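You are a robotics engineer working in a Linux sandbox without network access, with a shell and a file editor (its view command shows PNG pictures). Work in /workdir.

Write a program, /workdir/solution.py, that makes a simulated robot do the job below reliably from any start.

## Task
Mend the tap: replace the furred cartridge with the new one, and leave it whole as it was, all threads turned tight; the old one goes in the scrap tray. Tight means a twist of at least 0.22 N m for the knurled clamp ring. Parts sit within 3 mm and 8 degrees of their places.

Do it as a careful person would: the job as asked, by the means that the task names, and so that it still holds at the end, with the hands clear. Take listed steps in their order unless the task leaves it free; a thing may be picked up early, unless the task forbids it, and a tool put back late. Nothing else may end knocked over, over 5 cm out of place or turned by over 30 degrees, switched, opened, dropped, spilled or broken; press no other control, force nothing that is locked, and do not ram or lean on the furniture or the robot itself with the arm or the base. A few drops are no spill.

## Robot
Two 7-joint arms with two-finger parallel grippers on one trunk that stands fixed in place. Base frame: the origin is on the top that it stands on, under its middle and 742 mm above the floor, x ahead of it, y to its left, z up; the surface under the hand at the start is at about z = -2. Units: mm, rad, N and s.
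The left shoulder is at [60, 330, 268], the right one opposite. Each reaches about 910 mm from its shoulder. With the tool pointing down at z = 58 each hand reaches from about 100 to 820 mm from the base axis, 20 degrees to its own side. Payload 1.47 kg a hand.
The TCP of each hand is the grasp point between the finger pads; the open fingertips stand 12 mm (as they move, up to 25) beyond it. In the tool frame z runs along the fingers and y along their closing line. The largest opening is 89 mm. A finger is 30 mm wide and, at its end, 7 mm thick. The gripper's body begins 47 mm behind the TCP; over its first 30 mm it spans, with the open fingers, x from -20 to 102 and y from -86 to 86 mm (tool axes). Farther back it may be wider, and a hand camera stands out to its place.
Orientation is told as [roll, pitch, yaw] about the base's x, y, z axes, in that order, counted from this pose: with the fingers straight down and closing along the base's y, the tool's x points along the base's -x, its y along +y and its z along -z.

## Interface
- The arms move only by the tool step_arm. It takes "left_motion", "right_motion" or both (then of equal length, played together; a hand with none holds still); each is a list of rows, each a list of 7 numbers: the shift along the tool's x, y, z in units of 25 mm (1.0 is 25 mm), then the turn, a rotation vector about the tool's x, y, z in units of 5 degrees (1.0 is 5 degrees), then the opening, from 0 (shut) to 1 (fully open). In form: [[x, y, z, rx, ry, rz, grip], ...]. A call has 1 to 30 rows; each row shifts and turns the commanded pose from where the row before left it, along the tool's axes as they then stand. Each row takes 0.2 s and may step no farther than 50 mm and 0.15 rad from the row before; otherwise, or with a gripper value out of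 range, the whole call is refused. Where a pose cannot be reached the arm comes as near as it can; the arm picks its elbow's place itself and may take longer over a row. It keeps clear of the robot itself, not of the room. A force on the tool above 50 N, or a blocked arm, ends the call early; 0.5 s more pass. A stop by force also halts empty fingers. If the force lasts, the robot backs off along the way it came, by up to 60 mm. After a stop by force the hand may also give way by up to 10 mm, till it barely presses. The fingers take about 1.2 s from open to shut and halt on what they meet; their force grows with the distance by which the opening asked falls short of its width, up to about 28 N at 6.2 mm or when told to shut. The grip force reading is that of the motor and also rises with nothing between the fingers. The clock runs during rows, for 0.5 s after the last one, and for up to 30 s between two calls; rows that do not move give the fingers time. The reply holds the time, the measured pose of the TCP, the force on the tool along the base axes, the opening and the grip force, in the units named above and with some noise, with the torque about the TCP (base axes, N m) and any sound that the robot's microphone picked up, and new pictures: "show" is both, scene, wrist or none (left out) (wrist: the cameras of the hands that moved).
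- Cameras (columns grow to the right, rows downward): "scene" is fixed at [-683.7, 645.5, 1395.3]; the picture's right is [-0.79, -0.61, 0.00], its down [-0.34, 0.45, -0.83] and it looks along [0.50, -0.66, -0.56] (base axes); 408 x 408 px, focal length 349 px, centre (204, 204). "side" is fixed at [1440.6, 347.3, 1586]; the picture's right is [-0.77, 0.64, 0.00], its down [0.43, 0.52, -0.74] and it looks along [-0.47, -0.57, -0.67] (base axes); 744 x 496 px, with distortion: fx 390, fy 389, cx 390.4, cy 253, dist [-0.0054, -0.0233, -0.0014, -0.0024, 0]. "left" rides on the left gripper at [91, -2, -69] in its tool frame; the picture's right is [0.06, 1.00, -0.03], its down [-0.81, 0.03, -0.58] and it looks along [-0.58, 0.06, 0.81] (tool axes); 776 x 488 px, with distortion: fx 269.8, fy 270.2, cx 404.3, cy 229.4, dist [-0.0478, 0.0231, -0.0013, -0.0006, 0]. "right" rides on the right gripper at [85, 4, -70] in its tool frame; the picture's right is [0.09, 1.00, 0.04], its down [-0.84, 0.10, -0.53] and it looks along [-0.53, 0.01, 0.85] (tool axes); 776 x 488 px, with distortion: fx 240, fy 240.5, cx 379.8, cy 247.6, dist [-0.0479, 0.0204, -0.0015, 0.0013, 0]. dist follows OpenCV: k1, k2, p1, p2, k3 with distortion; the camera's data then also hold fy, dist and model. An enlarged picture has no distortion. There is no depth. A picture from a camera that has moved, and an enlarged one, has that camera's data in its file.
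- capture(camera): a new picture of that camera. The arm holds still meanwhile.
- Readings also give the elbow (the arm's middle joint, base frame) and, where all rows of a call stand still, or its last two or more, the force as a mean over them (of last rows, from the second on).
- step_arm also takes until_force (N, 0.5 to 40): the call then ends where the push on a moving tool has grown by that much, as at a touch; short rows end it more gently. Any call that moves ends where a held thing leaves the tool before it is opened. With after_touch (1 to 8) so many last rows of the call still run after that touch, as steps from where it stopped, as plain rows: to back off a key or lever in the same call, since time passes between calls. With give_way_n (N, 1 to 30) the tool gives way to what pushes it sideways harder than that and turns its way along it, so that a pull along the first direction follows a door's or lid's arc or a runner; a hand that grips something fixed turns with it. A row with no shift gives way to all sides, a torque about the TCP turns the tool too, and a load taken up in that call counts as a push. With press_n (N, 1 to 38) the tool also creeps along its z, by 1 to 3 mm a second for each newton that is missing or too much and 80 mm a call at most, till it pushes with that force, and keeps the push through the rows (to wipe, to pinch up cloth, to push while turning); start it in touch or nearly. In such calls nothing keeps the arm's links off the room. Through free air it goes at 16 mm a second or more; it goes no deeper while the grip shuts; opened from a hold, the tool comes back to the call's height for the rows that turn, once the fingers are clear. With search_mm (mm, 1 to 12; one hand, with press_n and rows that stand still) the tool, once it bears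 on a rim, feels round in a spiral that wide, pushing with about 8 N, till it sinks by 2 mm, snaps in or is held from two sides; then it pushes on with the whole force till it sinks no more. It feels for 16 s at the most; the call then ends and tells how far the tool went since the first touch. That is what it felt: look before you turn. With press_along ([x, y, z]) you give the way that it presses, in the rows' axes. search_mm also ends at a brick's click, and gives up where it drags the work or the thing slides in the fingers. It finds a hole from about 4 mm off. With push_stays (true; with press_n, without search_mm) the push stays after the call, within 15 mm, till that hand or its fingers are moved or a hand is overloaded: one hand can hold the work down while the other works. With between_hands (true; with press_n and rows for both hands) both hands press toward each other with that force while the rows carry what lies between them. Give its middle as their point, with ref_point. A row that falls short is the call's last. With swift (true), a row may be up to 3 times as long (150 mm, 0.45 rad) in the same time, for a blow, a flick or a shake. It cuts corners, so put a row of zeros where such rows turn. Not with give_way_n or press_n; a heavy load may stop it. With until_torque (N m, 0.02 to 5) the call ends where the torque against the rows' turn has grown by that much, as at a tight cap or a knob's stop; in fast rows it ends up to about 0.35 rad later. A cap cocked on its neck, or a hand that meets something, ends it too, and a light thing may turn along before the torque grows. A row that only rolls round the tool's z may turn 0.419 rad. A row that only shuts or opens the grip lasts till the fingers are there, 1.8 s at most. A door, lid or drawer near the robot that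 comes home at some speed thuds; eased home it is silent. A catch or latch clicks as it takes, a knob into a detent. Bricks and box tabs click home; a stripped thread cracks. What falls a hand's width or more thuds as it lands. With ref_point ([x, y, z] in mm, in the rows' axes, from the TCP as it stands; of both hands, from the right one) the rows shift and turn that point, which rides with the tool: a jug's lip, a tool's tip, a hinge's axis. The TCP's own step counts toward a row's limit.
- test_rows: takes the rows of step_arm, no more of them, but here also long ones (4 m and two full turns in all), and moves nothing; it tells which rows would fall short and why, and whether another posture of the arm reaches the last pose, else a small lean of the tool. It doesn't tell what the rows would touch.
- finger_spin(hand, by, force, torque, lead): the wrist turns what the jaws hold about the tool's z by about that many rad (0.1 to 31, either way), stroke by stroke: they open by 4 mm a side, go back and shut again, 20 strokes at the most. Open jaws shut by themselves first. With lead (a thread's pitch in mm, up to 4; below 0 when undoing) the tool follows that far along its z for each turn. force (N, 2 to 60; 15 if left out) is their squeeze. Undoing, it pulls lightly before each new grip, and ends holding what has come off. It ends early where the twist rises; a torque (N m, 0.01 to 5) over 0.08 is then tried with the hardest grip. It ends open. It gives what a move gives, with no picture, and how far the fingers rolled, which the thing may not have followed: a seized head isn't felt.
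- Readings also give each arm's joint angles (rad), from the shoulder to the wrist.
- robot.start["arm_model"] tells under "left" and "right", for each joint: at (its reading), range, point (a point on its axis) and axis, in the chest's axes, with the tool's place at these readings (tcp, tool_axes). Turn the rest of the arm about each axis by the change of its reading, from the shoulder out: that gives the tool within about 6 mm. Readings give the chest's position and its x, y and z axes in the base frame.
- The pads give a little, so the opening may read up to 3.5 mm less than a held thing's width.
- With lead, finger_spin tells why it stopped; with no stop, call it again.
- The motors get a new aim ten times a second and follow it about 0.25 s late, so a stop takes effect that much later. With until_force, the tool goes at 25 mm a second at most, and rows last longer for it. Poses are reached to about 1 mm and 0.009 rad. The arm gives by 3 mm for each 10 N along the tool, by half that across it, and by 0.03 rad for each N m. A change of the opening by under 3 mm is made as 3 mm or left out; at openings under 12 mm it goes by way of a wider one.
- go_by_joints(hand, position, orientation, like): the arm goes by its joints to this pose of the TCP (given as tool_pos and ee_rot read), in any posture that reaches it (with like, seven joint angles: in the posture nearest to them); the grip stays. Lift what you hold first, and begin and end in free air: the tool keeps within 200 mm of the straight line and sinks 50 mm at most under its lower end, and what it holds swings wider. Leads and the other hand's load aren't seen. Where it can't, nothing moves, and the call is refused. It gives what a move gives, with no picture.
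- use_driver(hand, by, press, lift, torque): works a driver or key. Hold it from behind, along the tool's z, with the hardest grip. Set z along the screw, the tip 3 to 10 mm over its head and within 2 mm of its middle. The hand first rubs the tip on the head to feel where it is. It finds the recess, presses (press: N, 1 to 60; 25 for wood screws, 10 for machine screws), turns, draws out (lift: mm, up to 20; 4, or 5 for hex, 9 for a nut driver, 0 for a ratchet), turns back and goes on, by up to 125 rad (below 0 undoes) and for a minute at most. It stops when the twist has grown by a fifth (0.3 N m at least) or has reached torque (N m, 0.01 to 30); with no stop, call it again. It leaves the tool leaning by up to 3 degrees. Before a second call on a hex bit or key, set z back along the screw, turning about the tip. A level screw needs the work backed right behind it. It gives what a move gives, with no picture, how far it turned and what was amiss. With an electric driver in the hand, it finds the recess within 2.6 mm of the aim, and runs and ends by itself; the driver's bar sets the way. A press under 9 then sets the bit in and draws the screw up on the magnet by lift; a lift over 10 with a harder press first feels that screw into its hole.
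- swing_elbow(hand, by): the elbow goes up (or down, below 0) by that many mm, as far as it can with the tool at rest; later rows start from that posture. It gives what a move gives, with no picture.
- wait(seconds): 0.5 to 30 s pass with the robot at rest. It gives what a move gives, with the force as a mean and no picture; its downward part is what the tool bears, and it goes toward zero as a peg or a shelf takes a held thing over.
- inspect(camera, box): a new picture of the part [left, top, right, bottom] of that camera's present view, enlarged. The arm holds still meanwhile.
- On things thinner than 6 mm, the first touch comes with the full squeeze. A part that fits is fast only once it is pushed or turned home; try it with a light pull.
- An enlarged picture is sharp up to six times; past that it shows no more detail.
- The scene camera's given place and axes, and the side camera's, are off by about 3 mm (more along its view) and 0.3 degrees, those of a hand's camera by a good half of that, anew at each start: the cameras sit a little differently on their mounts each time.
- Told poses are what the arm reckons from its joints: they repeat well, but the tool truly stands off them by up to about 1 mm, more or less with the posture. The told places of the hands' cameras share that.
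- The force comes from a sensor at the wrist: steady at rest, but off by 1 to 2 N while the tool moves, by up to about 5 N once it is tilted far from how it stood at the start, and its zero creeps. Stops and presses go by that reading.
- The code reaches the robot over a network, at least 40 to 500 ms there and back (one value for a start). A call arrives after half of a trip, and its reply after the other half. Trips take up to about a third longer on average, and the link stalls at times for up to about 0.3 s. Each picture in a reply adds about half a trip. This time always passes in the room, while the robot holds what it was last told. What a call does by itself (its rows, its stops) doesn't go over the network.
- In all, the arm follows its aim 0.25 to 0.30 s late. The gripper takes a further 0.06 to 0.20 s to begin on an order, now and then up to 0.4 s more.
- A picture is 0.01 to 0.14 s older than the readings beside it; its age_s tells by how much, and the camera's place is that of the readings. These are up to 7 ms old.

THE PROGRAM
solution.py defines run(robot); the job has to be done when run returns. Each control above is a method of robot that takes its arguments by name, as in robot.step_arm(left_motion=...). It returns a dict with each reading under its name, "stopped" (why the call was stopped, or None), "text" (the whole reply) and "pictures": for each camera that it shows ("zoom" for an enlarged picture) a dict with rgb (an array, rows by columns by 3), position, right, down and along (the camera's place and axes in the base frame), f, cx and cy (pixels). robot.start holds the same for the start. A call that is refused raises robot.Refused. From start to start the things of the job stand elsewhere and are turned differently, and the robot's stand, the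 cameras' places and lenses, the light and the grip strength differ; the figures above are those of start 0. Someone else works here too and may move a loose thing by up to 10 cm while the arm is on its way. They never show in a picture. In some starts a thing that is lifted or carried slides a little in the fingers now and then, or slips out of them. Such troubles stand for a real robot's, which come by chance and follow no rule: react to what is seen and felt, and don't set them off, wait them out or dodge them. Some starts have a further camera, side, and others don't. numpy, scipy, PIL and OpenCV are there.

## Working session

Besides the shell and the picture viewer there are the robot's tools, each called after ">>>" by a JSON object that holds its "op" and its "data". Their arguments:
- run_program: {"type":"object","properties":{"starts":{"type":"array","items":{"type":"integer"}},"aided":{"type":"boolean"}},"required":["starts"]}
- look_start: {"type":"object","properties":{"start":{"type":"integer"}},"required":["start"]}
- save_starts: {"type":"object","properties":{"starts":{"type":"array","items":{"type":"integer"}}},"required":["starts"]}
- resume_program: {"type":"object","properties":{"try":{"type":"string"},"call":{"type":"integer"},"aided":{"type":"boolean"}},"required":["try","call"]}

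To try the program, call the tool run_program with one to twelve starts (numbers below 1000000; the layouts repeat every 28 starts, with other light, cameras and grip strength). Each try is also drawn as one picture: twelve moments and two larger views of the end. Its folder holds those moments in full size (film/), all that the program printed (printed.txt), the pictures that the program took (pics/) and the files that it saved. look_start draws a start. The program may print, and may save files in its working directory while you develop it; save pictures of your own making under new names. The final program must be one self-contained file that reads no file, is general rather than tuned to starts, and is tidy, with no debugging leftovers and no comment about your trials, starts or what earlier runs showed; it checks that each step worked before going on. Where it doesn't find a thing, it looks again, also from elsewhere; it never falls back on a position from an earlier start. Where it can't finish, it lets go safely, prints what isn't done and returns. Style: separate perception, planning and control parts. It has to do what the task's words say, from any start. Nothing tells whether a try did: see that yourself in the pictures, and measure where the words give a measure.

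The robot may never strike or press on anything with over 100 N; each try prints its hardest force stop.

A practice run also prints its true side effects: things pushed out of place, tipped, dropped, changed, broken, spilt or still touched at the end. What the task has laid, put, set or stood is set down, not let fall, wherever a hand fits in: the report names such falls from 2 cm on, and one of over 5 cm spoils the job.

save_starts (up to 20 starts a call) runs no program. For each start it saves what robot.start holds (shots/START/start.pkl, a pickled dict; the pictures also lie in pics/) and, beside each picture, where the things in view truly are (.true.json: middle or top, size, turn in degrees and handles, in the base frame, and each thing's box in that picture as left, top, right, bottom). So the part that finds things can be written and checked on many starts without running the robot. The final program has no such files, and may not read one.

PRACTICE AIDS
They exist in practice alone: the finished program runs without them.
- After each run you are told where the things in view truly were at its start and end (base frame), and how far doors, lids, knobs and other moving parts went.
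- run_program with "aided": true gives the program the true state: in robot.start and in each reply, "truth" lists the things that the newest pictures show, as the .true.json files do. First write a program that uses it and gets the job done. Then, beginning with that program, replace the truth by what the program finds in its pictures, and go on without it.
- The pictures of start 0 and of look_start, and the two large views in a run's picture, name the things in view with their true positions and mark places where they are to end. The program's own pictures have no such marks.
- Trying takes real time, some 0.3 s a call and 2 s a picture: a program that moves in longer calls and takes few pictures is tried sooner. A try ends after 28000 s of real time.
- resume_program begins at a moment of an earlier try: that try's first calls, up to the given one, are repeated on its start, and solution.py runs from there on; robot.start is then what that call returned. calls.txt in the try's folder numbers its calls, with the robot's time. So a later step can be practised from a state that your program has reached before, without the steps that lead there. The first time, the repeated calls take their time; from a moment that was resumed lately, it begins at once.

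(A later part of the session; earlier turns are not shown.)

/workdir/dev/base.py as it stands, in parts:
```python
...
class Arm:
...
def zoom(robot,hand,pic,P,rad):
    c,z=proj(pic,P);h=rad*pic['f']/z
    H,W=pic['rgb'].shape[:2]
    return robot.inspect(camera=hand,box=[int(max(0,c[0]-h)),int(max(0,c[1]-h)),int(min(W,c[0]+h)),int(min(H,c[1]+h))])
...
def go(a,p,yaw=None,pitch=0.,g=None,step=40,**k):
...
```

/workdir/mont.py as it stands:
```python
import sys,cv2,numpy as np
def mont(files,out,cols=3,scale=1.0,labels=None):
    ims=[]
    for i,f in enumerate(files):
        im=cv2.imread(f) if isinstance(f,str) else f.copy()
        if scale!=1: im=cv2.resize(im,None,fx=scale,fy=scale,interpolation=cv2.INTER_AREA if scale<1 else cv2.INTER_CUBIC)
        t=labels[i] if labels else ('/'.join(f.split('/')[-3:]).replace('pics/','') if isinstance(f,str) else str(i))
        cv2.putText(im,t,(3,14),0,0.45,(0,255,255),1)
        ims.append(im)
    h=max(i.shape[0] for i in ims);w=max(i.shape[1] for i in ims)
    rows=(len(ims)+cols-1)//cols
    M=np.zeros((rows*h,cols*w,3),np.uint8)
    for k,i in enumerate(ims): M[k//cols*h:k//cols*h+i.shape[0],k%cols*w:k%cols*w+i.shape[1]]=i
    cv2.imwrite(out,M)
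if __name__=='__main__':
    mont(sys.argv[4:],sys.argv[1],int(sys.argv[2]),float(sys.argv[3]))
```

>>> {"op": "run_program", "data": {"starts": [1,3,4,5], "aided": true}}

```text
start 1: the program ran to its end; ended at 71 s after 39 calls; force stops 0; side effects: none; picture: runs/016_start1/film.png
truly, at the start (base frame, mm): mixer tap middle [322.0, -257.0, 86.0], turned -84.0 degrees; new cartridge middle [197.0, 98.0, 45.0], turned -15.0 degrees; tap dome middle [314.0, -184.0, 178.0], turned -84.0 degrees; tap lever middle [319.0, -227.0, 216.0], turned -84.0 degrees; scrap tray top [211.0, 266.0, -1.0], turned -107.0 degrees
truly, at the end (base frame, mm): mixer tap middle [322.0, -257.0, 86.0], turned -84.0 degrees; new cartridge middle [197.0, 98.0, 45.0], turned -15.0 degrees; tap dome middle [314.0, -184.0, 178.0], turned -84.0 degrees; tap lever middle [538.0, 233.0, 14.0], turned 166.0 degrees; scrap tray top [211.0, 266.0, -1.0], turned -107.0 degrees; scrap tray middle [211.0, 266.0, 12.0], turned -107.0 degrees; cartridge stand middle [197.0, 99.0, 6.0], turned -87.0 degrees
right s 1.096 spots [[430.0, -54.0], [340.0, 26.0], [430.0, 106.0]]
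pull lever -17.7 grip 27.7
  in hand lever lifted [ 0.2  0.8 -0.4] tilt 0
lost lever move [428.2 107.3 196.9] 8.9 stopped in row 4 (right hand): the held thing left the tool; the commanded pose is now the measured one
{'name': 'tap lever', 'centre': [538.0, 233.0, 14.0], 'size': [133.0, 46.0, 37.0], 'yaw': 166.0, 'tilt': 0, 'foot_top_z': [-4.0, 33.0]}
LOST lever

start 3: the program ran to its end; ended at 813 s after 461 calls; force stops 0; side effects: none; picture: runs/016_start3/film.png
truly, at the start (base frame, mm): mixer tap middle [188.0, -104.0, 76.0], turned -96.0 degrees; new cartridge middle [254.0, 242.0, 40.0], turned -55.0 degrees; tap dome middle [195.0, -39.0, 157.0], turned -96.0 degrees; tap lever middle [191.0, -77.0, 190.0], turned -96.0 degrees; scrap tray top [253.0, 400.0, 0.0], turned -90.0 degrees; tap leaflet middle [649.0, -122.0, 129.0], turned -84.0 degrees; cartridge stand middle [255.0, 243.0, 5.0], turned -86.0 degrees
truly, at the end (base frame, mm): mixer tap middle [189.0, -99.0, 76.0], turned -96.0 degrees; new cartridge middle [195.0, -34.0, 163.0], turned -117.0 degrees; tap dome middle [195.0, -34.0, 162.0], turned -93.0 degrees; tap lever middle [180.0, -69.0, 195.0], turned -117.0 degrees; scrap tray top [253.0, 400.0, 0.0], turned -90.0 degrees; cartridge stand middle [254.0, 242.0, 5.0], turned -86.0 degrees
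left s 0.968 spots [[430.0, 71.0], [340.0, 151.0], [430.0, 231.0]]
pull lever -19.6 grip 26.9
  in hand lever lifted [ 0.3 -0.4  9.4] tilt 5
  in hand lever low [ 1.1 -0.3  8.4] tilt 5
pull dome -12.9 grip 27.4
  in hand dome lifted [-0.2  0.2 -0.6] tilt 0
  in hand dome low [-1.7  0.  -1.1] tilt 0
break [-0.03, -0.03, -0.01, 0.04, 0.04, -0.02, 0.01, 0.03]
ring off after 23.4 rise 6.5
  in hand ring lifted [-1.3  0.5  2.1] tilt 0
  in hand ring low [-1.8 -0.1  2.1] tilt 0
pull old -15.3 grip 28.0
  in hand old lifted [-1.   2.6  2.8] tilt 7
  in hand old low [-0.4  2.1  3. ] tilt 8
  in hand new lifted [0.6 2.1 0.2] tilt 0
  in hand new over tap [-0.4  1.4  5.6] tilt 0
push new 28.4 left 39.6
  fitted new 17.9 8
  in hand ring lifted [ 0.6  0.  -0.1] tilt 0
  in hand ring over tap [-0.2  0.4  0.6] tilt 0
ring rests 33.1
strokes 13 [0.01, 0.0, 0.01, 0.0, 0.0, 0.0, 0.0, 0.0, 0.0, 0.0, 0.01, 0.0, 0.0, 0.01, 0.0]
  fitted ring 15.0 0
  in hand dome lifted [ 0.9  0.3 -1.2] tilt 0
  in hand dome over tap [ 0.8 -0.5  0. ] tilt 0
push dome 12.2 left 12.2
  fitted dome 10.9 0
  pressed dome 2.9
  in hand lever lifted [0.2 0.4 0. ] tilt 0
  in hand lever over tap [0.5 0.4 1. ] tilt 0
push lever 16.3 left 9.1
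  fitted lever 1.0 3
push lever 45.0 left 227.1
  pressed lever 1.0
DONE

start 4: the program ran to its end; ended at 826 s after 397 calls; force stops 0; side effects: none; picture: runs/016_start4/film.png
truly, at the start (base frame, mm): mixer tap middle [306.0, -216.0, 77.0], turned -126.0 degrees; new cartridge middle [235.0, 149.0, 39.0], turned 152.0 degrees; tap dome middle [346.0, -161.0, 163.0], turned -126.0 degrees; tap lever middle [323.0, -193.0, 198.0], turned -126.0 degrees; scrap tray top [208.0, 328.0, -3.0], turned -93.0 degrees; cartridge stand middle [235.0, 149.0, 3.0], turned -92.0 degrees; tap leaflet middle [591.0, -193.0, 126.0], turned -88.0 degrees
truly, at the end (base frame, mm): mixer tap middle [304.0, -215.0, 77.0], turned -126.0 degrees; new cartridge middle [344.0, -159.0, 162.0], turned -125.0 degrees; tap dome middle [345.0, -159.0, 163.0], turned -127.0 degrees; tap lever middle [322.0, -192.0, 198.0], turned -125.0 degrees; furred cartridge middle [209.0, 323.0, 32.0], turned -80.0 degrees; scrap tray top [208.0, 328.0, -3.0], turned -93.0 degrees; tap leaflet middle [591.0, -193.0, 126.0], turned -88.0 degrees; cartridge stand middle [235.0, 149.0, 3.0], turned -92.0 degrees
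right s 1.02 spots [[430.0, -11.0], [340.0, 69.0], [430.0, 149.0]]
pull lever -15.5 grip 27.1
  in hand lever lifted [-0.8 -0.5 -0.2] tilt 0
  in hand lever low [-0.8  0.5  0.6] tilt 0
pull dome -9.6 grip 27.8
  in hand dome lifted [-0.3 -0.3  0.4] tilt 0
  in hand dome low [-0.6 -0.2 -0.2] tilt 0
break [-0.04, -0.02, -0.03, -0.05, 0.0, -0.03, -0.04, -0.04]
ring off after 23.4 rise 6.3
  in hand ring lifted [1.4 0.3 0.8] tilt 0
  in hand ring low [-0.5 -0.9  0.8] tilt 0
pull old -9.9 grip 27.4
  in hand old lifted [ 0.  -3.2  0.9] tilt 1
  in hand old low [-1.4 -4.1  1.7] tilt 1
  in hand new lifted [ 1.4 -2.3 -0. ] tilt 0
  in hand new over tap [ 0.6 -2.1  0.3] tilt 0
push new 29.0 left 1.6
  fitted new 0.1 0
  in hand ring lifted [-0.9  0.5  0.1] tilt 0
  in hand ring over tap [-0.5 -0.7  0.2] tilt 0
ring rests 12.9
strokes 9 [-0.08, -0.15, -0.09, -0.11, 0.14, 0.46]
  fitted ring -0.1 0
  in hand dome lifted [ 0.3 -0.8 -0.1] tilt 0
  in hand dome over tap [-0.5  0.   0.1] tilt 1
push dome 14.3 left 2.9
  fitted dome 1.0 0
snap dome 19.1 before 17.0
  pressed dome -0.0
  in hand lever lifted [0.9 0.9 1.5] tilt 0
  in hand lever over tap [ 0.9 -1.   1.6] tilt 0
push lever 16.2 left 15.7
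  fitted lever -16.6 15
snap lever 26.1 before 22.1
  pressed lever 0.4
DONE

start 5: the program ran to its end; ended at 444 s after 250 calls; force stops 0; side effects: none; picture: runs/016_start5/film.png
truly, at the start (base frame, mm): mixer tap middle [268.0, 369.0, 82.0], turned 83.0 degrees; new cartridge middle [250.0, 32.0, 43.0], turned -65.0 degrees; tap dome middle [259.0, 299.0, 170.0], turned 83.0 degrees; tap lever middle [264.0, 339.0, 206.0], turned 83.0 degrees; scrap tray top [198.0, -159.0, 0.0], turned 88.0 degrees
truly, at the end (base frame, mm): mixer tap middle [265.0, 367.0, 82.0], turned 82.0 degrees; new cartridge middle [258.0, 297.0, 169.0], turned 82.0 degrees; knurled clamp ring middle [253.0, 297.0, 177.0], turned 64.0 degrees; tap dome middle [430.0, 189.0, 11.0], turned 71.0 degrees; tap lever middle [429.0, -10.0, 14.0], turned -90.0 degrees; furred cartridge middle [198.0, -157.0, 35.0], turned 17.0 degrees; scrap tray top [198.0, -159.0, 0.0], turned 88.0 degrees; cartridge stand middle [250.0, 31.0, 6.0], turned 90.0 degrees
left s 1.044 spots [[430.0, 189.0], [340.0, 109.0], [430.0, 29.0]]
calib 0 0.5 stopped in row 9 (left hand): the arm was blocked (upper arm on something outside); the commanded pose is now the measured one
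pull lever -13.3 grip 27.2
  in hand lever lifted [0.1 0.6 1.2] tilt 0
  in hand lever low [ 1.1 -0.7  1.5] tilt 1
pull dome -9.8 grip 26.7
  in hand dome lifted [ 0.1 -0.7 -0.6] tilt 0
  in hand dome low [-0.8 -0.9  0. ] tilt 0
break [0.03, 0.02, -0.01, 0.04, 0.03, -0.04, 0.04, -0.04]
ring off after 18.2 rise 2.9
  in hand ring lifted [ 0.1  0.  -0.2] tilt 0
  in hand ring low [-1.2  0.2 -1.1] tilt 0
pull old -10.7 grip 28.2
  in hand old lifted [ 0.6 -0.5 -0.3] tilt 0
  in hand old low [ 0.1 -0.5  0. ] tilt 1
  in hand new lifted [-0.2  2.8  0.7] tilt 0
  in hand new over tap [1.5 2.  0.5] tilt 1
push new 27.7 left 2.5
  fitted new 0.9 0
  in hand ring lifted [ 1.3 -0.4 -0.7] tilt 0
  in hand ring over tap [ 2.2 -0.8 -0. ] tilt 0
ring rests 14.6
lost ring screw [255.7 294.6 195.8] 51.2 None
{'name': 'knurled clamp ring', 'centre': [253.0, 297.0, 177.0], 'size': [48.0, 48.0, 16.0], 'yaw': 64.0, 'tilt': 19, 'foot_top_z': [159.0, 195.0]}
LOST ring
```

```bash
cd /workdir; ls runs | tail -4; df -h . | tail -1
```

```text
016_start1
016_start3
016_start4
016_start5
/dev/vda        252G  1.8G   80G   3% /
```

```bash
cd /workdir; echo S5; sed -n 1,9p runs/016_start5/log.txt | cut -c1-150; echo S3; sed -n 23,46p runs/016_start3/log.txt | cut -c1-135; echo S4 ring; sed -n 72,100p runs/016_start4/log.txt | cut -c1-150; echo S1; sed -n 29,35p runs/016_start1/log.txt | cut -c1-250
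```

```text
S5
1 6.7 r 30 [336.3, -667.8, 419.7] [-0.1, -0.1, 141.4] F [0.0, 0.0, -0.5] T [0.01, 0.0, 0.0] w 88.8 0.1  
2 7.9 r 2 [329.5, -690.5, 419.6] [-0.1, -0.2, 126.7] F [-0.3, -0.2, 0.1] T [0.03, -0.05, 0.0] w 88.8 0.0  
3 13.9 l 26 [259.1, 297.9, 352.5] [0.1, 0.1, 170.7] F [0.0, 0.1, 0.0] T [-0.02, 0.0, 0.01] w 88.8 0.1  
4 17.0 l 12 [259.9, 281.8, 302.0] [0.0, 0.2, 84.9] F [-0.2, 0.2, -0.1] T [-0.04, -0.03, 0.01] w 88.8 0.1  
5 PIC 0 left calib
6 19.0 l 4 [263.3, 326.8, 299.5] [-0.1, 28.7, 85.0] F [0.2, -0.3, -0.2] T [0.02, 0.01, -0.01] w 88.8 0.0  
7 PIC 1 left calib
8 22.7 l 12 [246.6, 312.8, 307.1] [0.7, 27.8, 139.1] F [-0.4, -0.3, -0.4] T [0.01, -0.09, 0.04] w 88.8 0.0  the left upper arm leant on something, up 
9 PIC 2 left calib
S3
23 37.8 l 5 [195.1, -39.2, 201.1] [0.1, 0.0, 84.2] F [0.0, -0.2, 0.0] T [0.01, 0.01, 0.01] w 62.7 0.0 {'until_force': 8} 
24 39.5 l 2 [195.0, -39.1, 200.9] [0.1, 0.0, 84.2] F [0.0, 0.1, 0.1] T [-0.01, 0.0, 0.0] w 40.7 27.2  
25 40.8 l 3 [195.0, -39.1, 200.9] [0.1, 0.0, 84.2] F [0.4, -0.8, -2.7] T [-0.01, -0.01, 0.01] w 40.7 27.4  
26 42.1 l 3 [195.0, -39.1, 200.9] [0.1, 0.0, 84.2] F [1.1, -2.8, -7.3] T [-0.04, -0.05, 0.0] w 40.7 27.3  
27 43.4 l 3 [195.0, -39.1, 200.9] [0.1, 0.0, 84.2] F [-2.1, 0.6, -10.9] T [-0.06, -0.02, 0.01] w 40.7 27.0  
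28 44.7 l 3 [195.3, -39.0, 200.9] [0.1, 0.0, 84.2] F [-0.8, -1.2, -16.3] T [-0.06, -0.07, -0.05] w 40.7 27.0  
29 46.0 l 3 [194.9, -38.1, 201.2] [0.0, -0.1, 84.3] F [0.0, -1.7, -18.0] T [-0.06, -0.08, 0.0] w 40.7 27.3  
30 47.3 l 3 [194.6, -38.2, 202.2] [0.1, -0.3, 84.3] F [-0.1, -1.1, -18.0] T [0.04, -0.1, 0.04] w 40.7 27.1  
31 48.5 l 3 [195.0, -38.6, 204.0] [0.1, -0.3, 84.2] F [-0.4, -1.7, -18.6] T [0.03, -0.07, -0.03] w 40.7 27.0  
32 49.8 l 3 [195.0, -39.3, 205.7] [0.2, -0.3, 84.2] F [-0.6, -1.1, -18.3] T [0.07, -0.07, -0.03] w 40.7 26.6  
33 51.1 l 3 [194.6, -39.0, 207.3] [0.2, -0.3, 84.3] F [-0.2, -1.3, -18.7] T [0.05, -0.07, 0.02] w 40.7 26.8  
34 52.4 l 3 [195.0, -39.4, 209.1] [0.2, -0.3, 84.2] F [-0.8, -1.3, -18.6] T [0.05, -0.08, -0.03] w 40.7 27.6  
35 53.7 l 3 [194.8, -39.4, 209.9] [0.2, -0.3, 84.3] F [-0.3, -1.4, -18.7] T [0.06, -0.06, 0.02] w 40.7 26.9  
36 55.0 l 3 [195.1, -39.6, 211.8] [0.2, -0.2, 84.2] F [-0.6, -1.0, -18.3] T [0.02, -0.02, -0.03] w 40.7 27.2  
37 56.3 l 3 [194.6, -39.6, 212.5] [0.2, -0.3, 84.3] F [0.1, -1.2, -18.8] T [0.07, 0.01, 0.03] w 40.7 26.8  
38 57.6 l 3 [194.8, -39.7, 214.7] [0.2, -0.4, 84.2] F [-0.8, -0.3, -17.9] T [0.06, -0.09, -0.04] w 40.7 27.4  
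39 58.9 l 3 [194.4, -39.7, 215.2] [0.2, -0.3, 84.3] F [-0.3, -1.4, -19.4] T [0.04, -0.09, 0.04] w 40.7 27.1  
40 60.2 l 3 [194.7, -39.3, 217.1] [0.2, -0.3, 84.3] F [-0.1, -0.9, -19.0] T [0.03, -0.09, 0.04] w 40.7 27.1  
41 61.5 l 3 [194.7, -40.0, 218.5] [0.2, -0.4, 84.2] F [-0.4, -0.9, -19.5] T [0.02, -0.06, -0.02] w 40.7 27.0  
42 62.8 l 3 [195.0, -41.6, 228.0] [0.0, 0.1, 84.2] F [-0.3, 0.1, -0.9] T [-0.01, -0.05, 0.01] w 40.7 26.9  heard: pop
43 63.9 l 2 [194.7, -40.8, 277.1] [0.1, 0.0, 84.3] F [-0.3, -0.1, -1.0] T [0.03, -0.04, 0.0] w 40.7 27.5  
44 PIC 8 left held lever
45 69.8 l 25 [430.3, 232.1, 276.6] [0.0, -0.1, -89.6] F [0.1, 0.1, -0.8] T [-0.03, 0.02, 0.01] w 40.7 27.4  
46 71.8 l 6 [429.3, 231.9, 52.1] [0.0, 0.0, -89.7] F [-0.3, 0.1, -1.1] T [-0.03, -0.04, 0.0] w 40.7 27.0  
S4 ring
72 140.8 r 2 [346.9, -160.8, 174.7] [-0.1, 0.0, -149.6] F [0.2, 0.2, 0.5] T [-0.02, 0.03, 0.01] w 57.7 0.1  
73 143.9 r 10 [347.4, -160.4, 174.5] [0.2, -0.1, 136.1] F [0.2, 0.2, 0.6] T [-0.03, 0.03, 0.01] w 57.7 0.1  
74 145.4 r 2 [346.7, -161.0, 175.3] [0.1, -0.1, 136.3] F [0.2, 0.2, 0.7] T [-0.03, 0.02, 0.0] w 57.7 0.0  
75 147.8 r 2 [346.9, -160.5, 175.5] [0.0, 0.4, 136.3] F [0.4, 0.3, 1.0] T [-0.04, 0.06, 0.0] w 47.9 27.2  
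76 149.4 r 3 [346.9, -160.5, 175.5] [0.0, 0.4, 136.3] F [0.3, 0.2, 0.6] T [-0.03, 0.03, 0.0] w 47.9 27.1  
77 150.9 r 3 [346.9, -160.5, 175.5] [0.0, 0.4, 136.3] F [0.4, 0.2, 0.7] T [-0.04, 0.06, 0.0] w 47.9 27.6  
78 152.5 r 3 [346.9, -160.5, 175.5] [0.0, 0.4, 137.2] F [0.3, 0.1, 0.7] T [-0.01, 0.04, -0.04] w 47.9 27.8  
79 154.1 r 3 [346.9, -160.5, 175.5] [0.0, 0.4, 138.8] F [0.6, 0.1, 0.8] T [-0.04, 0.08, -0.02] w 47.9 27.3  
80 155.8 r 3 [346.9, -160.5, 175.5] [0.0, 0.4, 140.0] F [0.4, 0.0, 0.7] T [0.01, 0.04, -0.03] w 47.9 27.7  
81 157.4 r 3 [346.9, -160.5, 175.5] [0.0, 0.4, 140.9] F [0.5, 0.0, 0.7] T [0.02, 0.06, -0.05] w 47.9 27.5  
82 159.0 r 3 [346.9, -160.5, 175.5] [0.0, 0.4, 141.9] F [0.5, 0.2, 0.6] T [-0.03, 0.06, 0.0] w 47.9 27.3  
83 160.6 r 3 [346.9, -160.5, 175.5] [0.0, 0.4, 142.9] F [-0.7, -0.1, 3.1] T [-0.05, 0.06, -0.03] w 47.9 27.2  
84 162.3 r 3 [346.9, -160.5, 175.6] [0.0, 0.4, 144.5] F [-0.8, 0.1, 3.6] T [-0.04, 0.06, -0.04] w 47.9 27.1  
85 164.0 r 3 [346.9, -160.5, 175.6] [0.0, 0.4, 145.5] F [-0.9, -0.1, 3.6] T [-0.04, 0.06, -0.04] w 47.9 27.9  
86 168.0 r 15 [347.0, -160.7, 176.2] [0.0, 0.1, -65.5] F [2.7, 1.0, -1.8] T [-0.02, -0.09, 0.0] w 47.9 27.8 {'give_way_n': 3} 
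87 169.6 r 3 [346.9, -160.7, 176.2] [0.1, 0.1, -65.6] F [2.2, 1.0, -3.9] T [-0.08, 0.31, -0.04] w 47.9 26.8  
88 171.3 r 3 [346.8, -160.7, 176.2] [0.0, 0.1, -65.6] F [-0.4, -0.9, 1.1] T [-0.1, 0.38, -0.02] w 47.6 27.5  
89 173.5 r 2 [346.8, -160.7, 176.1] [0.0, 0.1, -65.6] F [0.2, 0.1, 0.6] T [-0.01, 0.03, -0.01] w 57.1 0.0  
90 179.0 r 22 [347.3, -160.6, 176.5] [0.0, 0.1, 136.1] F [0.3, 0.0, 0.4] T [-0.01, 0.03, -0.01] w 57.1 0.0  
91 180.4 r 2 [346.2, -159.8, 176.3] [0.0, 0.1, 136.3] F [0.3, 0.1, 0.4] T [-0.02, 0.03, -0.01] w 57.1 0.0  
92 182.6 r 2 [346.1, -160.0, 176.4] [0.1, 0.1, 136.3] F [0.1, 0.0, 0.8] T [0.0, 0.04, 0.01] w 47.9 26.9  
93 184.2 r 3 [346.1, -160.0, 176.4] [0.1, 0.1, 136.3] F [0.2, 0.1, 0.7] T [-0.02, 0.01, 0.0] w 47.9 27.8  
94 185.8 r 3 [346.1, -160.0, 176.4] [0.1, 0.1, 136.3] F [0.0, 0.1, 0.9] T [-0.03, 0.01, 0.02] w 47.9 27.1  
95 189.9 r 15 [346.7, -161.4, 177.2] [0.0, 0.1, -74.5] F [3.0, -1.9, 0.3] T [-0.01, 0.04, -0.03] w 47.9 27.3 {'give_way_n': 3} 
96 191.6 r 3 [346.7, -161.4, 177.2] [0.0, 0.1, -74.5] F [2.6, 1.0, -4.1] T [0.0, 0.0, 0.02] w 47.9 27.5  
97 193.2 r 3 [346.7, -161.4, 177.2] [0.0, 0.1, -74.7] F [1.0, 0.4, -2.6] T [-0.04, -0.02, 0.02] w 47.9 27.8  
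98 195.1 r 2 [347.1, -161.2, 177.6] [0.0, 0.1, -74.7] F [0.2, 0.0, 0.4] T [-0.01, 0.02, -0.01] w 57.1 0.0  
99 200.3 r 21 [346.1, -159.3, 177.9] [0.1, -0.1, 136.2] F [0.1, 0.1, 0.2] T [-0.02, 0.02, -0.01] w 57.1 0.0  
100 201.7 r 2 [346.0, -160.9, 176.3] [0.1, -0.1, 136.4] F [0.2, 0.2, 0.5] T [-0.03, 0.02, -0.01] w 57.1 0.1  
S1
29 52.5 r 3 [313.7, -183.8, 223.5] [0.1, -0.1, -83.8] F [2.5, -0.8, -18.0] T [0.05, -0.13, 0.0] w 46.4 26.4  
30 54.0 r 3 [315.7, -183.0, 234.0] [0.2, 0.1, -83.8] F [-2.7, -1.0, -2.0] T [-0.01, 0.07, -0.03] w 46.4 27.7  heard: pop
31 55.4 r 3 [315.7, -182.5, 305.0] [0.0, 0.0, -83.8] F [0.4, 0.2, -1.2] T [0.0, 0.05, -0.01] w 46.4 27.0  
32 PIC 8 right held lever
33 61.6 r 25 [428.5, 107.4, 304.9] [0.2, -0.1, 90.2] F [0.3, 0.2, -1.1] T [-0.05, 0.05, 0.0] w 46.4 26.9  
34 63.2 r 7 [428.2, 107.3, 196.9] [0.5, 0.1, 90.4] F [0.1, 0.2, -0.1] T [-0.03, 0.02, 0.0] w 8.9 1.4  heard: thud | stopped in row 4 (right hand): the held thing left the tool; the commanded pose is now the measured one
35 66.0 r wait [428.2, 107.3, 196.8] [0.4, 0.1, 90.4] F [0.1, 0.2, 0.0] T [-0.03, 0.02, 0.0] w 0.0 15.5 {'seconds': 2} 
```

View /workdir/runs/016_start5/film.png

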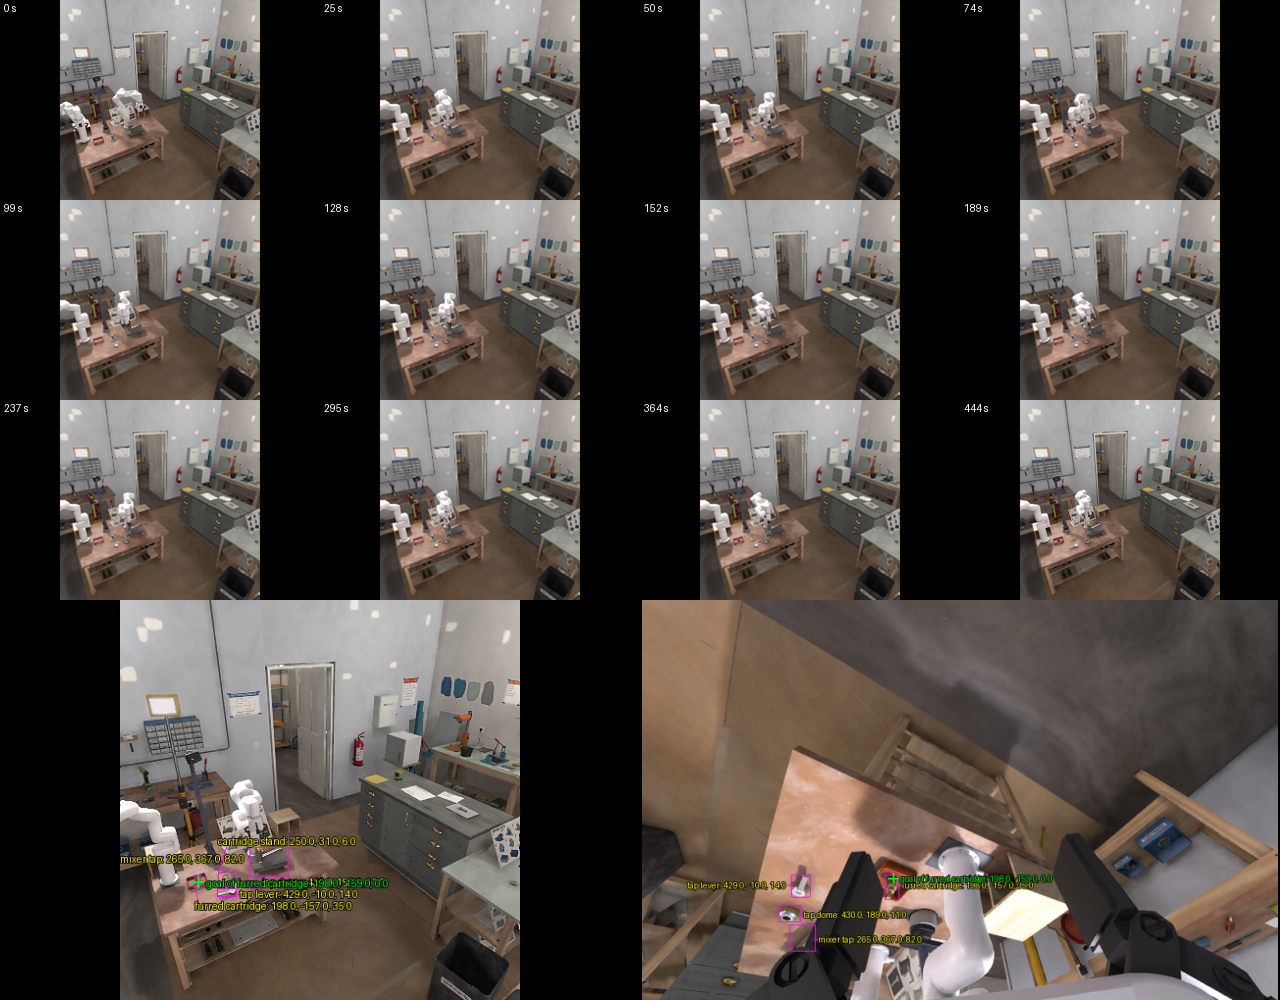

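```bash
cd /workdir; grep -h "leant\|blocked\|out of reach" runs/016*/log.txt | sed 's/F \[.* w / /' | cut -c1-330; tail -6 runs/016_start5/log.txt | cut -c1-250; python3 mont.py v/a.png 4 0.5 runs/016_start1/pics/*zoom.png
```

```text
38 70.8 r 19 [474.3, 160.4, 338.0] [0.1, 0.1, 149.4]  88.8 0.1  right hand out of reach, approached as far as the arm can: row 9 (row 9: the arm is stretched; short by 10.0 mm and 0.122 rad)
214 364.7 l 4 [226.9, 242.5, 196.4] [-0.4, 22.1, 155.3]  88.9 0.1  left hand out of reach, approached as far as the arm can: row 4 (row 4: joint 4 at its end (1 is at the shoulder); short by 25.0 mm and 0.122 rad)
191 398.6 r 13 [209.7, 321.7, 283.3] [0.6, 0.0, -103.1]  23.5 28.2  right hand out of reach, approached as far as the arm can: row 13 (row 13: the arm is stretched; short by 7.0 mm and 0.0 rad)
199 413.7 r 5 [236.1, 148.6, 284.9] [-0.1, 0.4, -110.0]  88.5 0.1  the left upper arm leant on something, up to 12 N
8 22.7 l 12 [246.6, 312.8, 307.1] [0.7, 27.8, 139.1]  88.8 0.0  the left upper arm leant on something, up to 52 N | hardest press of base, trunk or arm so far: 50 N | stops so far: 1 | stopped in row 9 (left hand): the arm was blocked (upper arm on something outside); the commanded pose is now the measured one
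245 435.8 l 20 [255.7, 294.6, 195.8] [0.2, 0.1, 96.3] F [-1.4, 0.5, 3.3] T [0.0, 0.07, 0.01] w 51.2 27.4 {'until_torque': 0.15, 'press_n': 4, 'give_way_n': 3} hardest press of base, trunk or arm so far: 50 N | stops so far: 1
246 438.6 r wait [330.2, -690.4, 419.5] [0.0, -0.1, 126.8] F [0.5, -0.4, 0.3] T [0.04, 0.09, 0.02] w 88.8 0.1 {'seconds': 2} hardest press of base, trunk or arm so far: 50 N | stops so far: 1
247 440.2 l 4 [255.3, 294.9, 352.2] [-0.1, 0.3, 96.1] F [0.0, 0.0, 0.0] T [0.0, -0.01, -0.01] w 88.8 0.0  hardest press of base, trunk or arm so far: 50 N | stops so far: 1
248 PIC 38 left lost ring
249 443.4 l 10 [252.8, 297.4, 292.3] [0.1, 0.0, 170.5] F [-0.1, 0.1, 0.1] T [-0.01, -0.01, 0.0] w 88.8 0.0  hardest press of base, trunk or arm so far: 50 N | stops so far: 1
250 PIC 39 left lost ring
```

View /workdir/v/a.png

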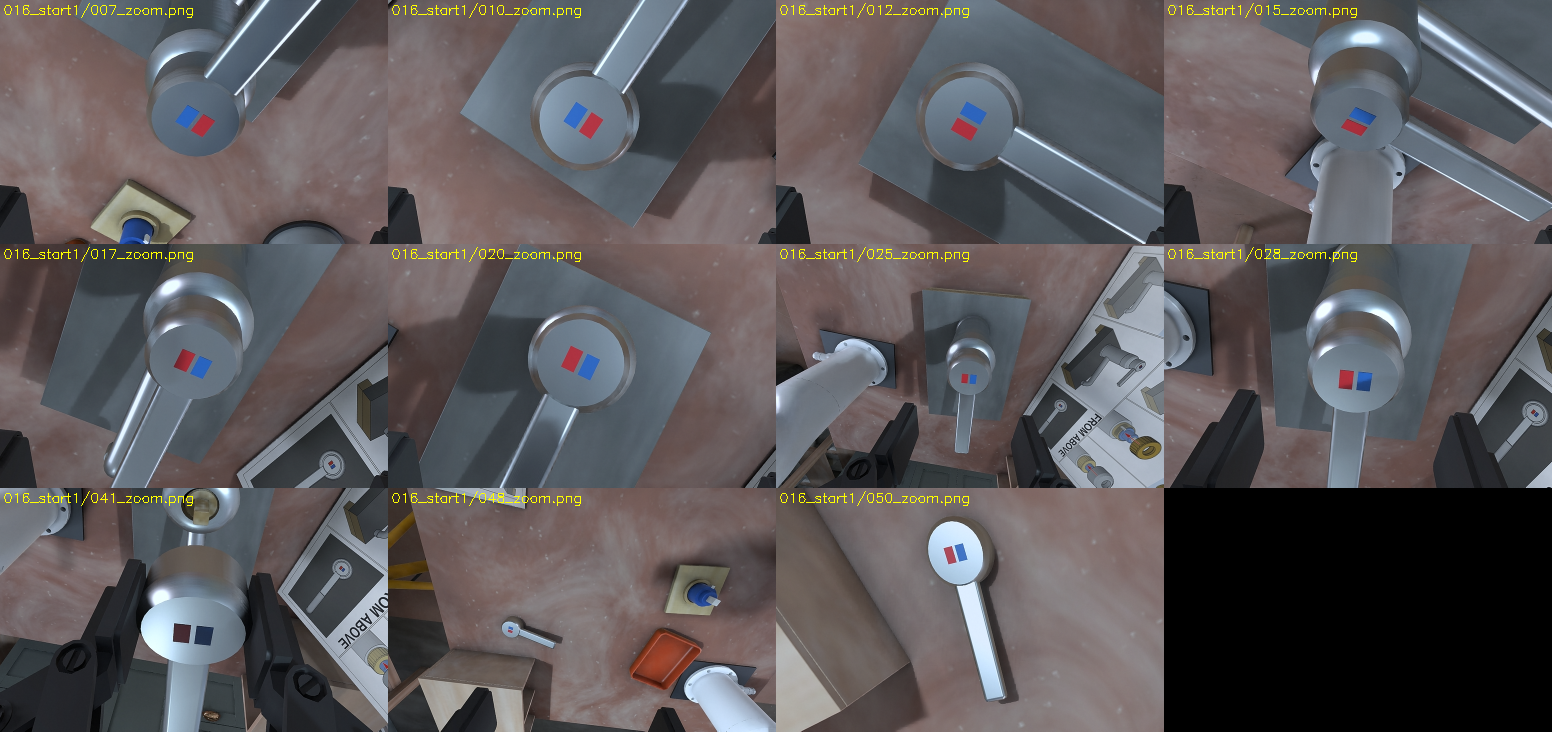

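```bash
cd /workdir; cat > dev/e11.py <<'E'
def run(robot):
    print(robot.start['text'])
    e=np.array(robot.start['left_elbow'])
    for c in('scene','side'):
        pic=robot.capture(camera=c)['pictures'][c];zoom(robot,c,pic,(e+[150,330,350])/2,450)
    a=Arm(robot,'right');go(a,[200,-200,500],1.9,-.9);robot.capture(camera='right')
E
cat dev/base.py dev/e11.py > solution.py
```

```text
(no output)
```

>>> {"op": "resume_program", "data": {"try": "016_start5", "call": 8}}

```text
start 5: the program ran to its end; ended at 28 s after 6 calls; force stops 0; side effects: none; picture: runs/017_start5/film.png
truly, at the start (base frame, mm): mixer tap middle [268.0, 369.0, 82.0], turned 83.0 degrees; new cartridge middle [250.0, 32.0, 43.0], turned -65.0 degrees; tap dome middle [259.0, 299.0, 170.0], turned 83.0 degrees; tap lever middle [264.0, 339.0, 206.0], turned 83.0 degrees; scrap tray top [198.0, -159.0, 0.0], turned 88.0 degrees
truly, at the end (base frame, mm): mixer tap middle [268.0, 369.0, 82.0], turned 83.0 degrees; new cartridge middle [250.0, 32.0, 43.0], turned -65.0 degrees; tap dome middle [259.0, 299.0, 170.0], turned 83.0 degrees; tap lever middle [264.0, 339.0, 206.0], turned 83.0 degrees; scrap tray top [198.0, -159.0, 0.0], turned 88.0 degrees; cartridge stand middle [251.0, 31.0, 6.0], turned 90.0 degrees
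clock: 22.7
left_tool_pos: [246.8, 312.9, 307.0]
left_ee_rot: [0.012, 0.485, 2.428]
left_ft_force: [-0.4, -0.3, -0.4]
left_torque: [0.01, -0.09, 0.04]
left_width: 88.8
left_gripper_force: 0.1
left_joint angles: [0.019, -1.463, -0.227, 2.8, 0.113, 1.449, -0.756]
left_elbow: [-224.9, 346.9, 350.9]
right_tool_pos: [330.2, -690.3, 419.4]
right_ee_rot: [0.0, -0.002, 2.213]
right_ft_force: [-0.2, -0.3, -0.1]
right_torque: [0.03, -0.03, 0.0]
right_width: 88.8
right_gripper_force: 0.1
right_joint angles: [-0.058, -0.068, -0.827, 1.539, -0.049, 1.651, 0.04]
right_elbow: [73.1, -369.1, 563.2]
left joints allow a turn about the tool's z of: [3.491, -2.793]
the left upper arm leant on something, up to 52 N
chest position: [0.1, 0.0, 267.9]
chest axes: [[1.0, 0.0, 0.0], [0.0, 1.0, 0.0], [0.0, 0.0, 1.0]]
hardest press of base, trunk or arm so far: 50 N
stops so far: 1
stopped in row 9 (left hand): the arm was blocked (upper arm on something outside); the commanded pose is now the measured one
```

```bash
cd /workdir; d=$(ls -d runs/* | tail -1); ls $d/pics; python3 mont.py v/a.png 3 0.8 $(ls $d/pics/*zoom.png | tail -2) $(ls $d/pics/*right.png | tail -1)
```

```text
013_scene.json
013_scene.png
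014_zoom.json
014_zoom.png
015_side.json
015_side.png
016_zoom.json
016_zoom.png
018_right.json
018_right.png
```

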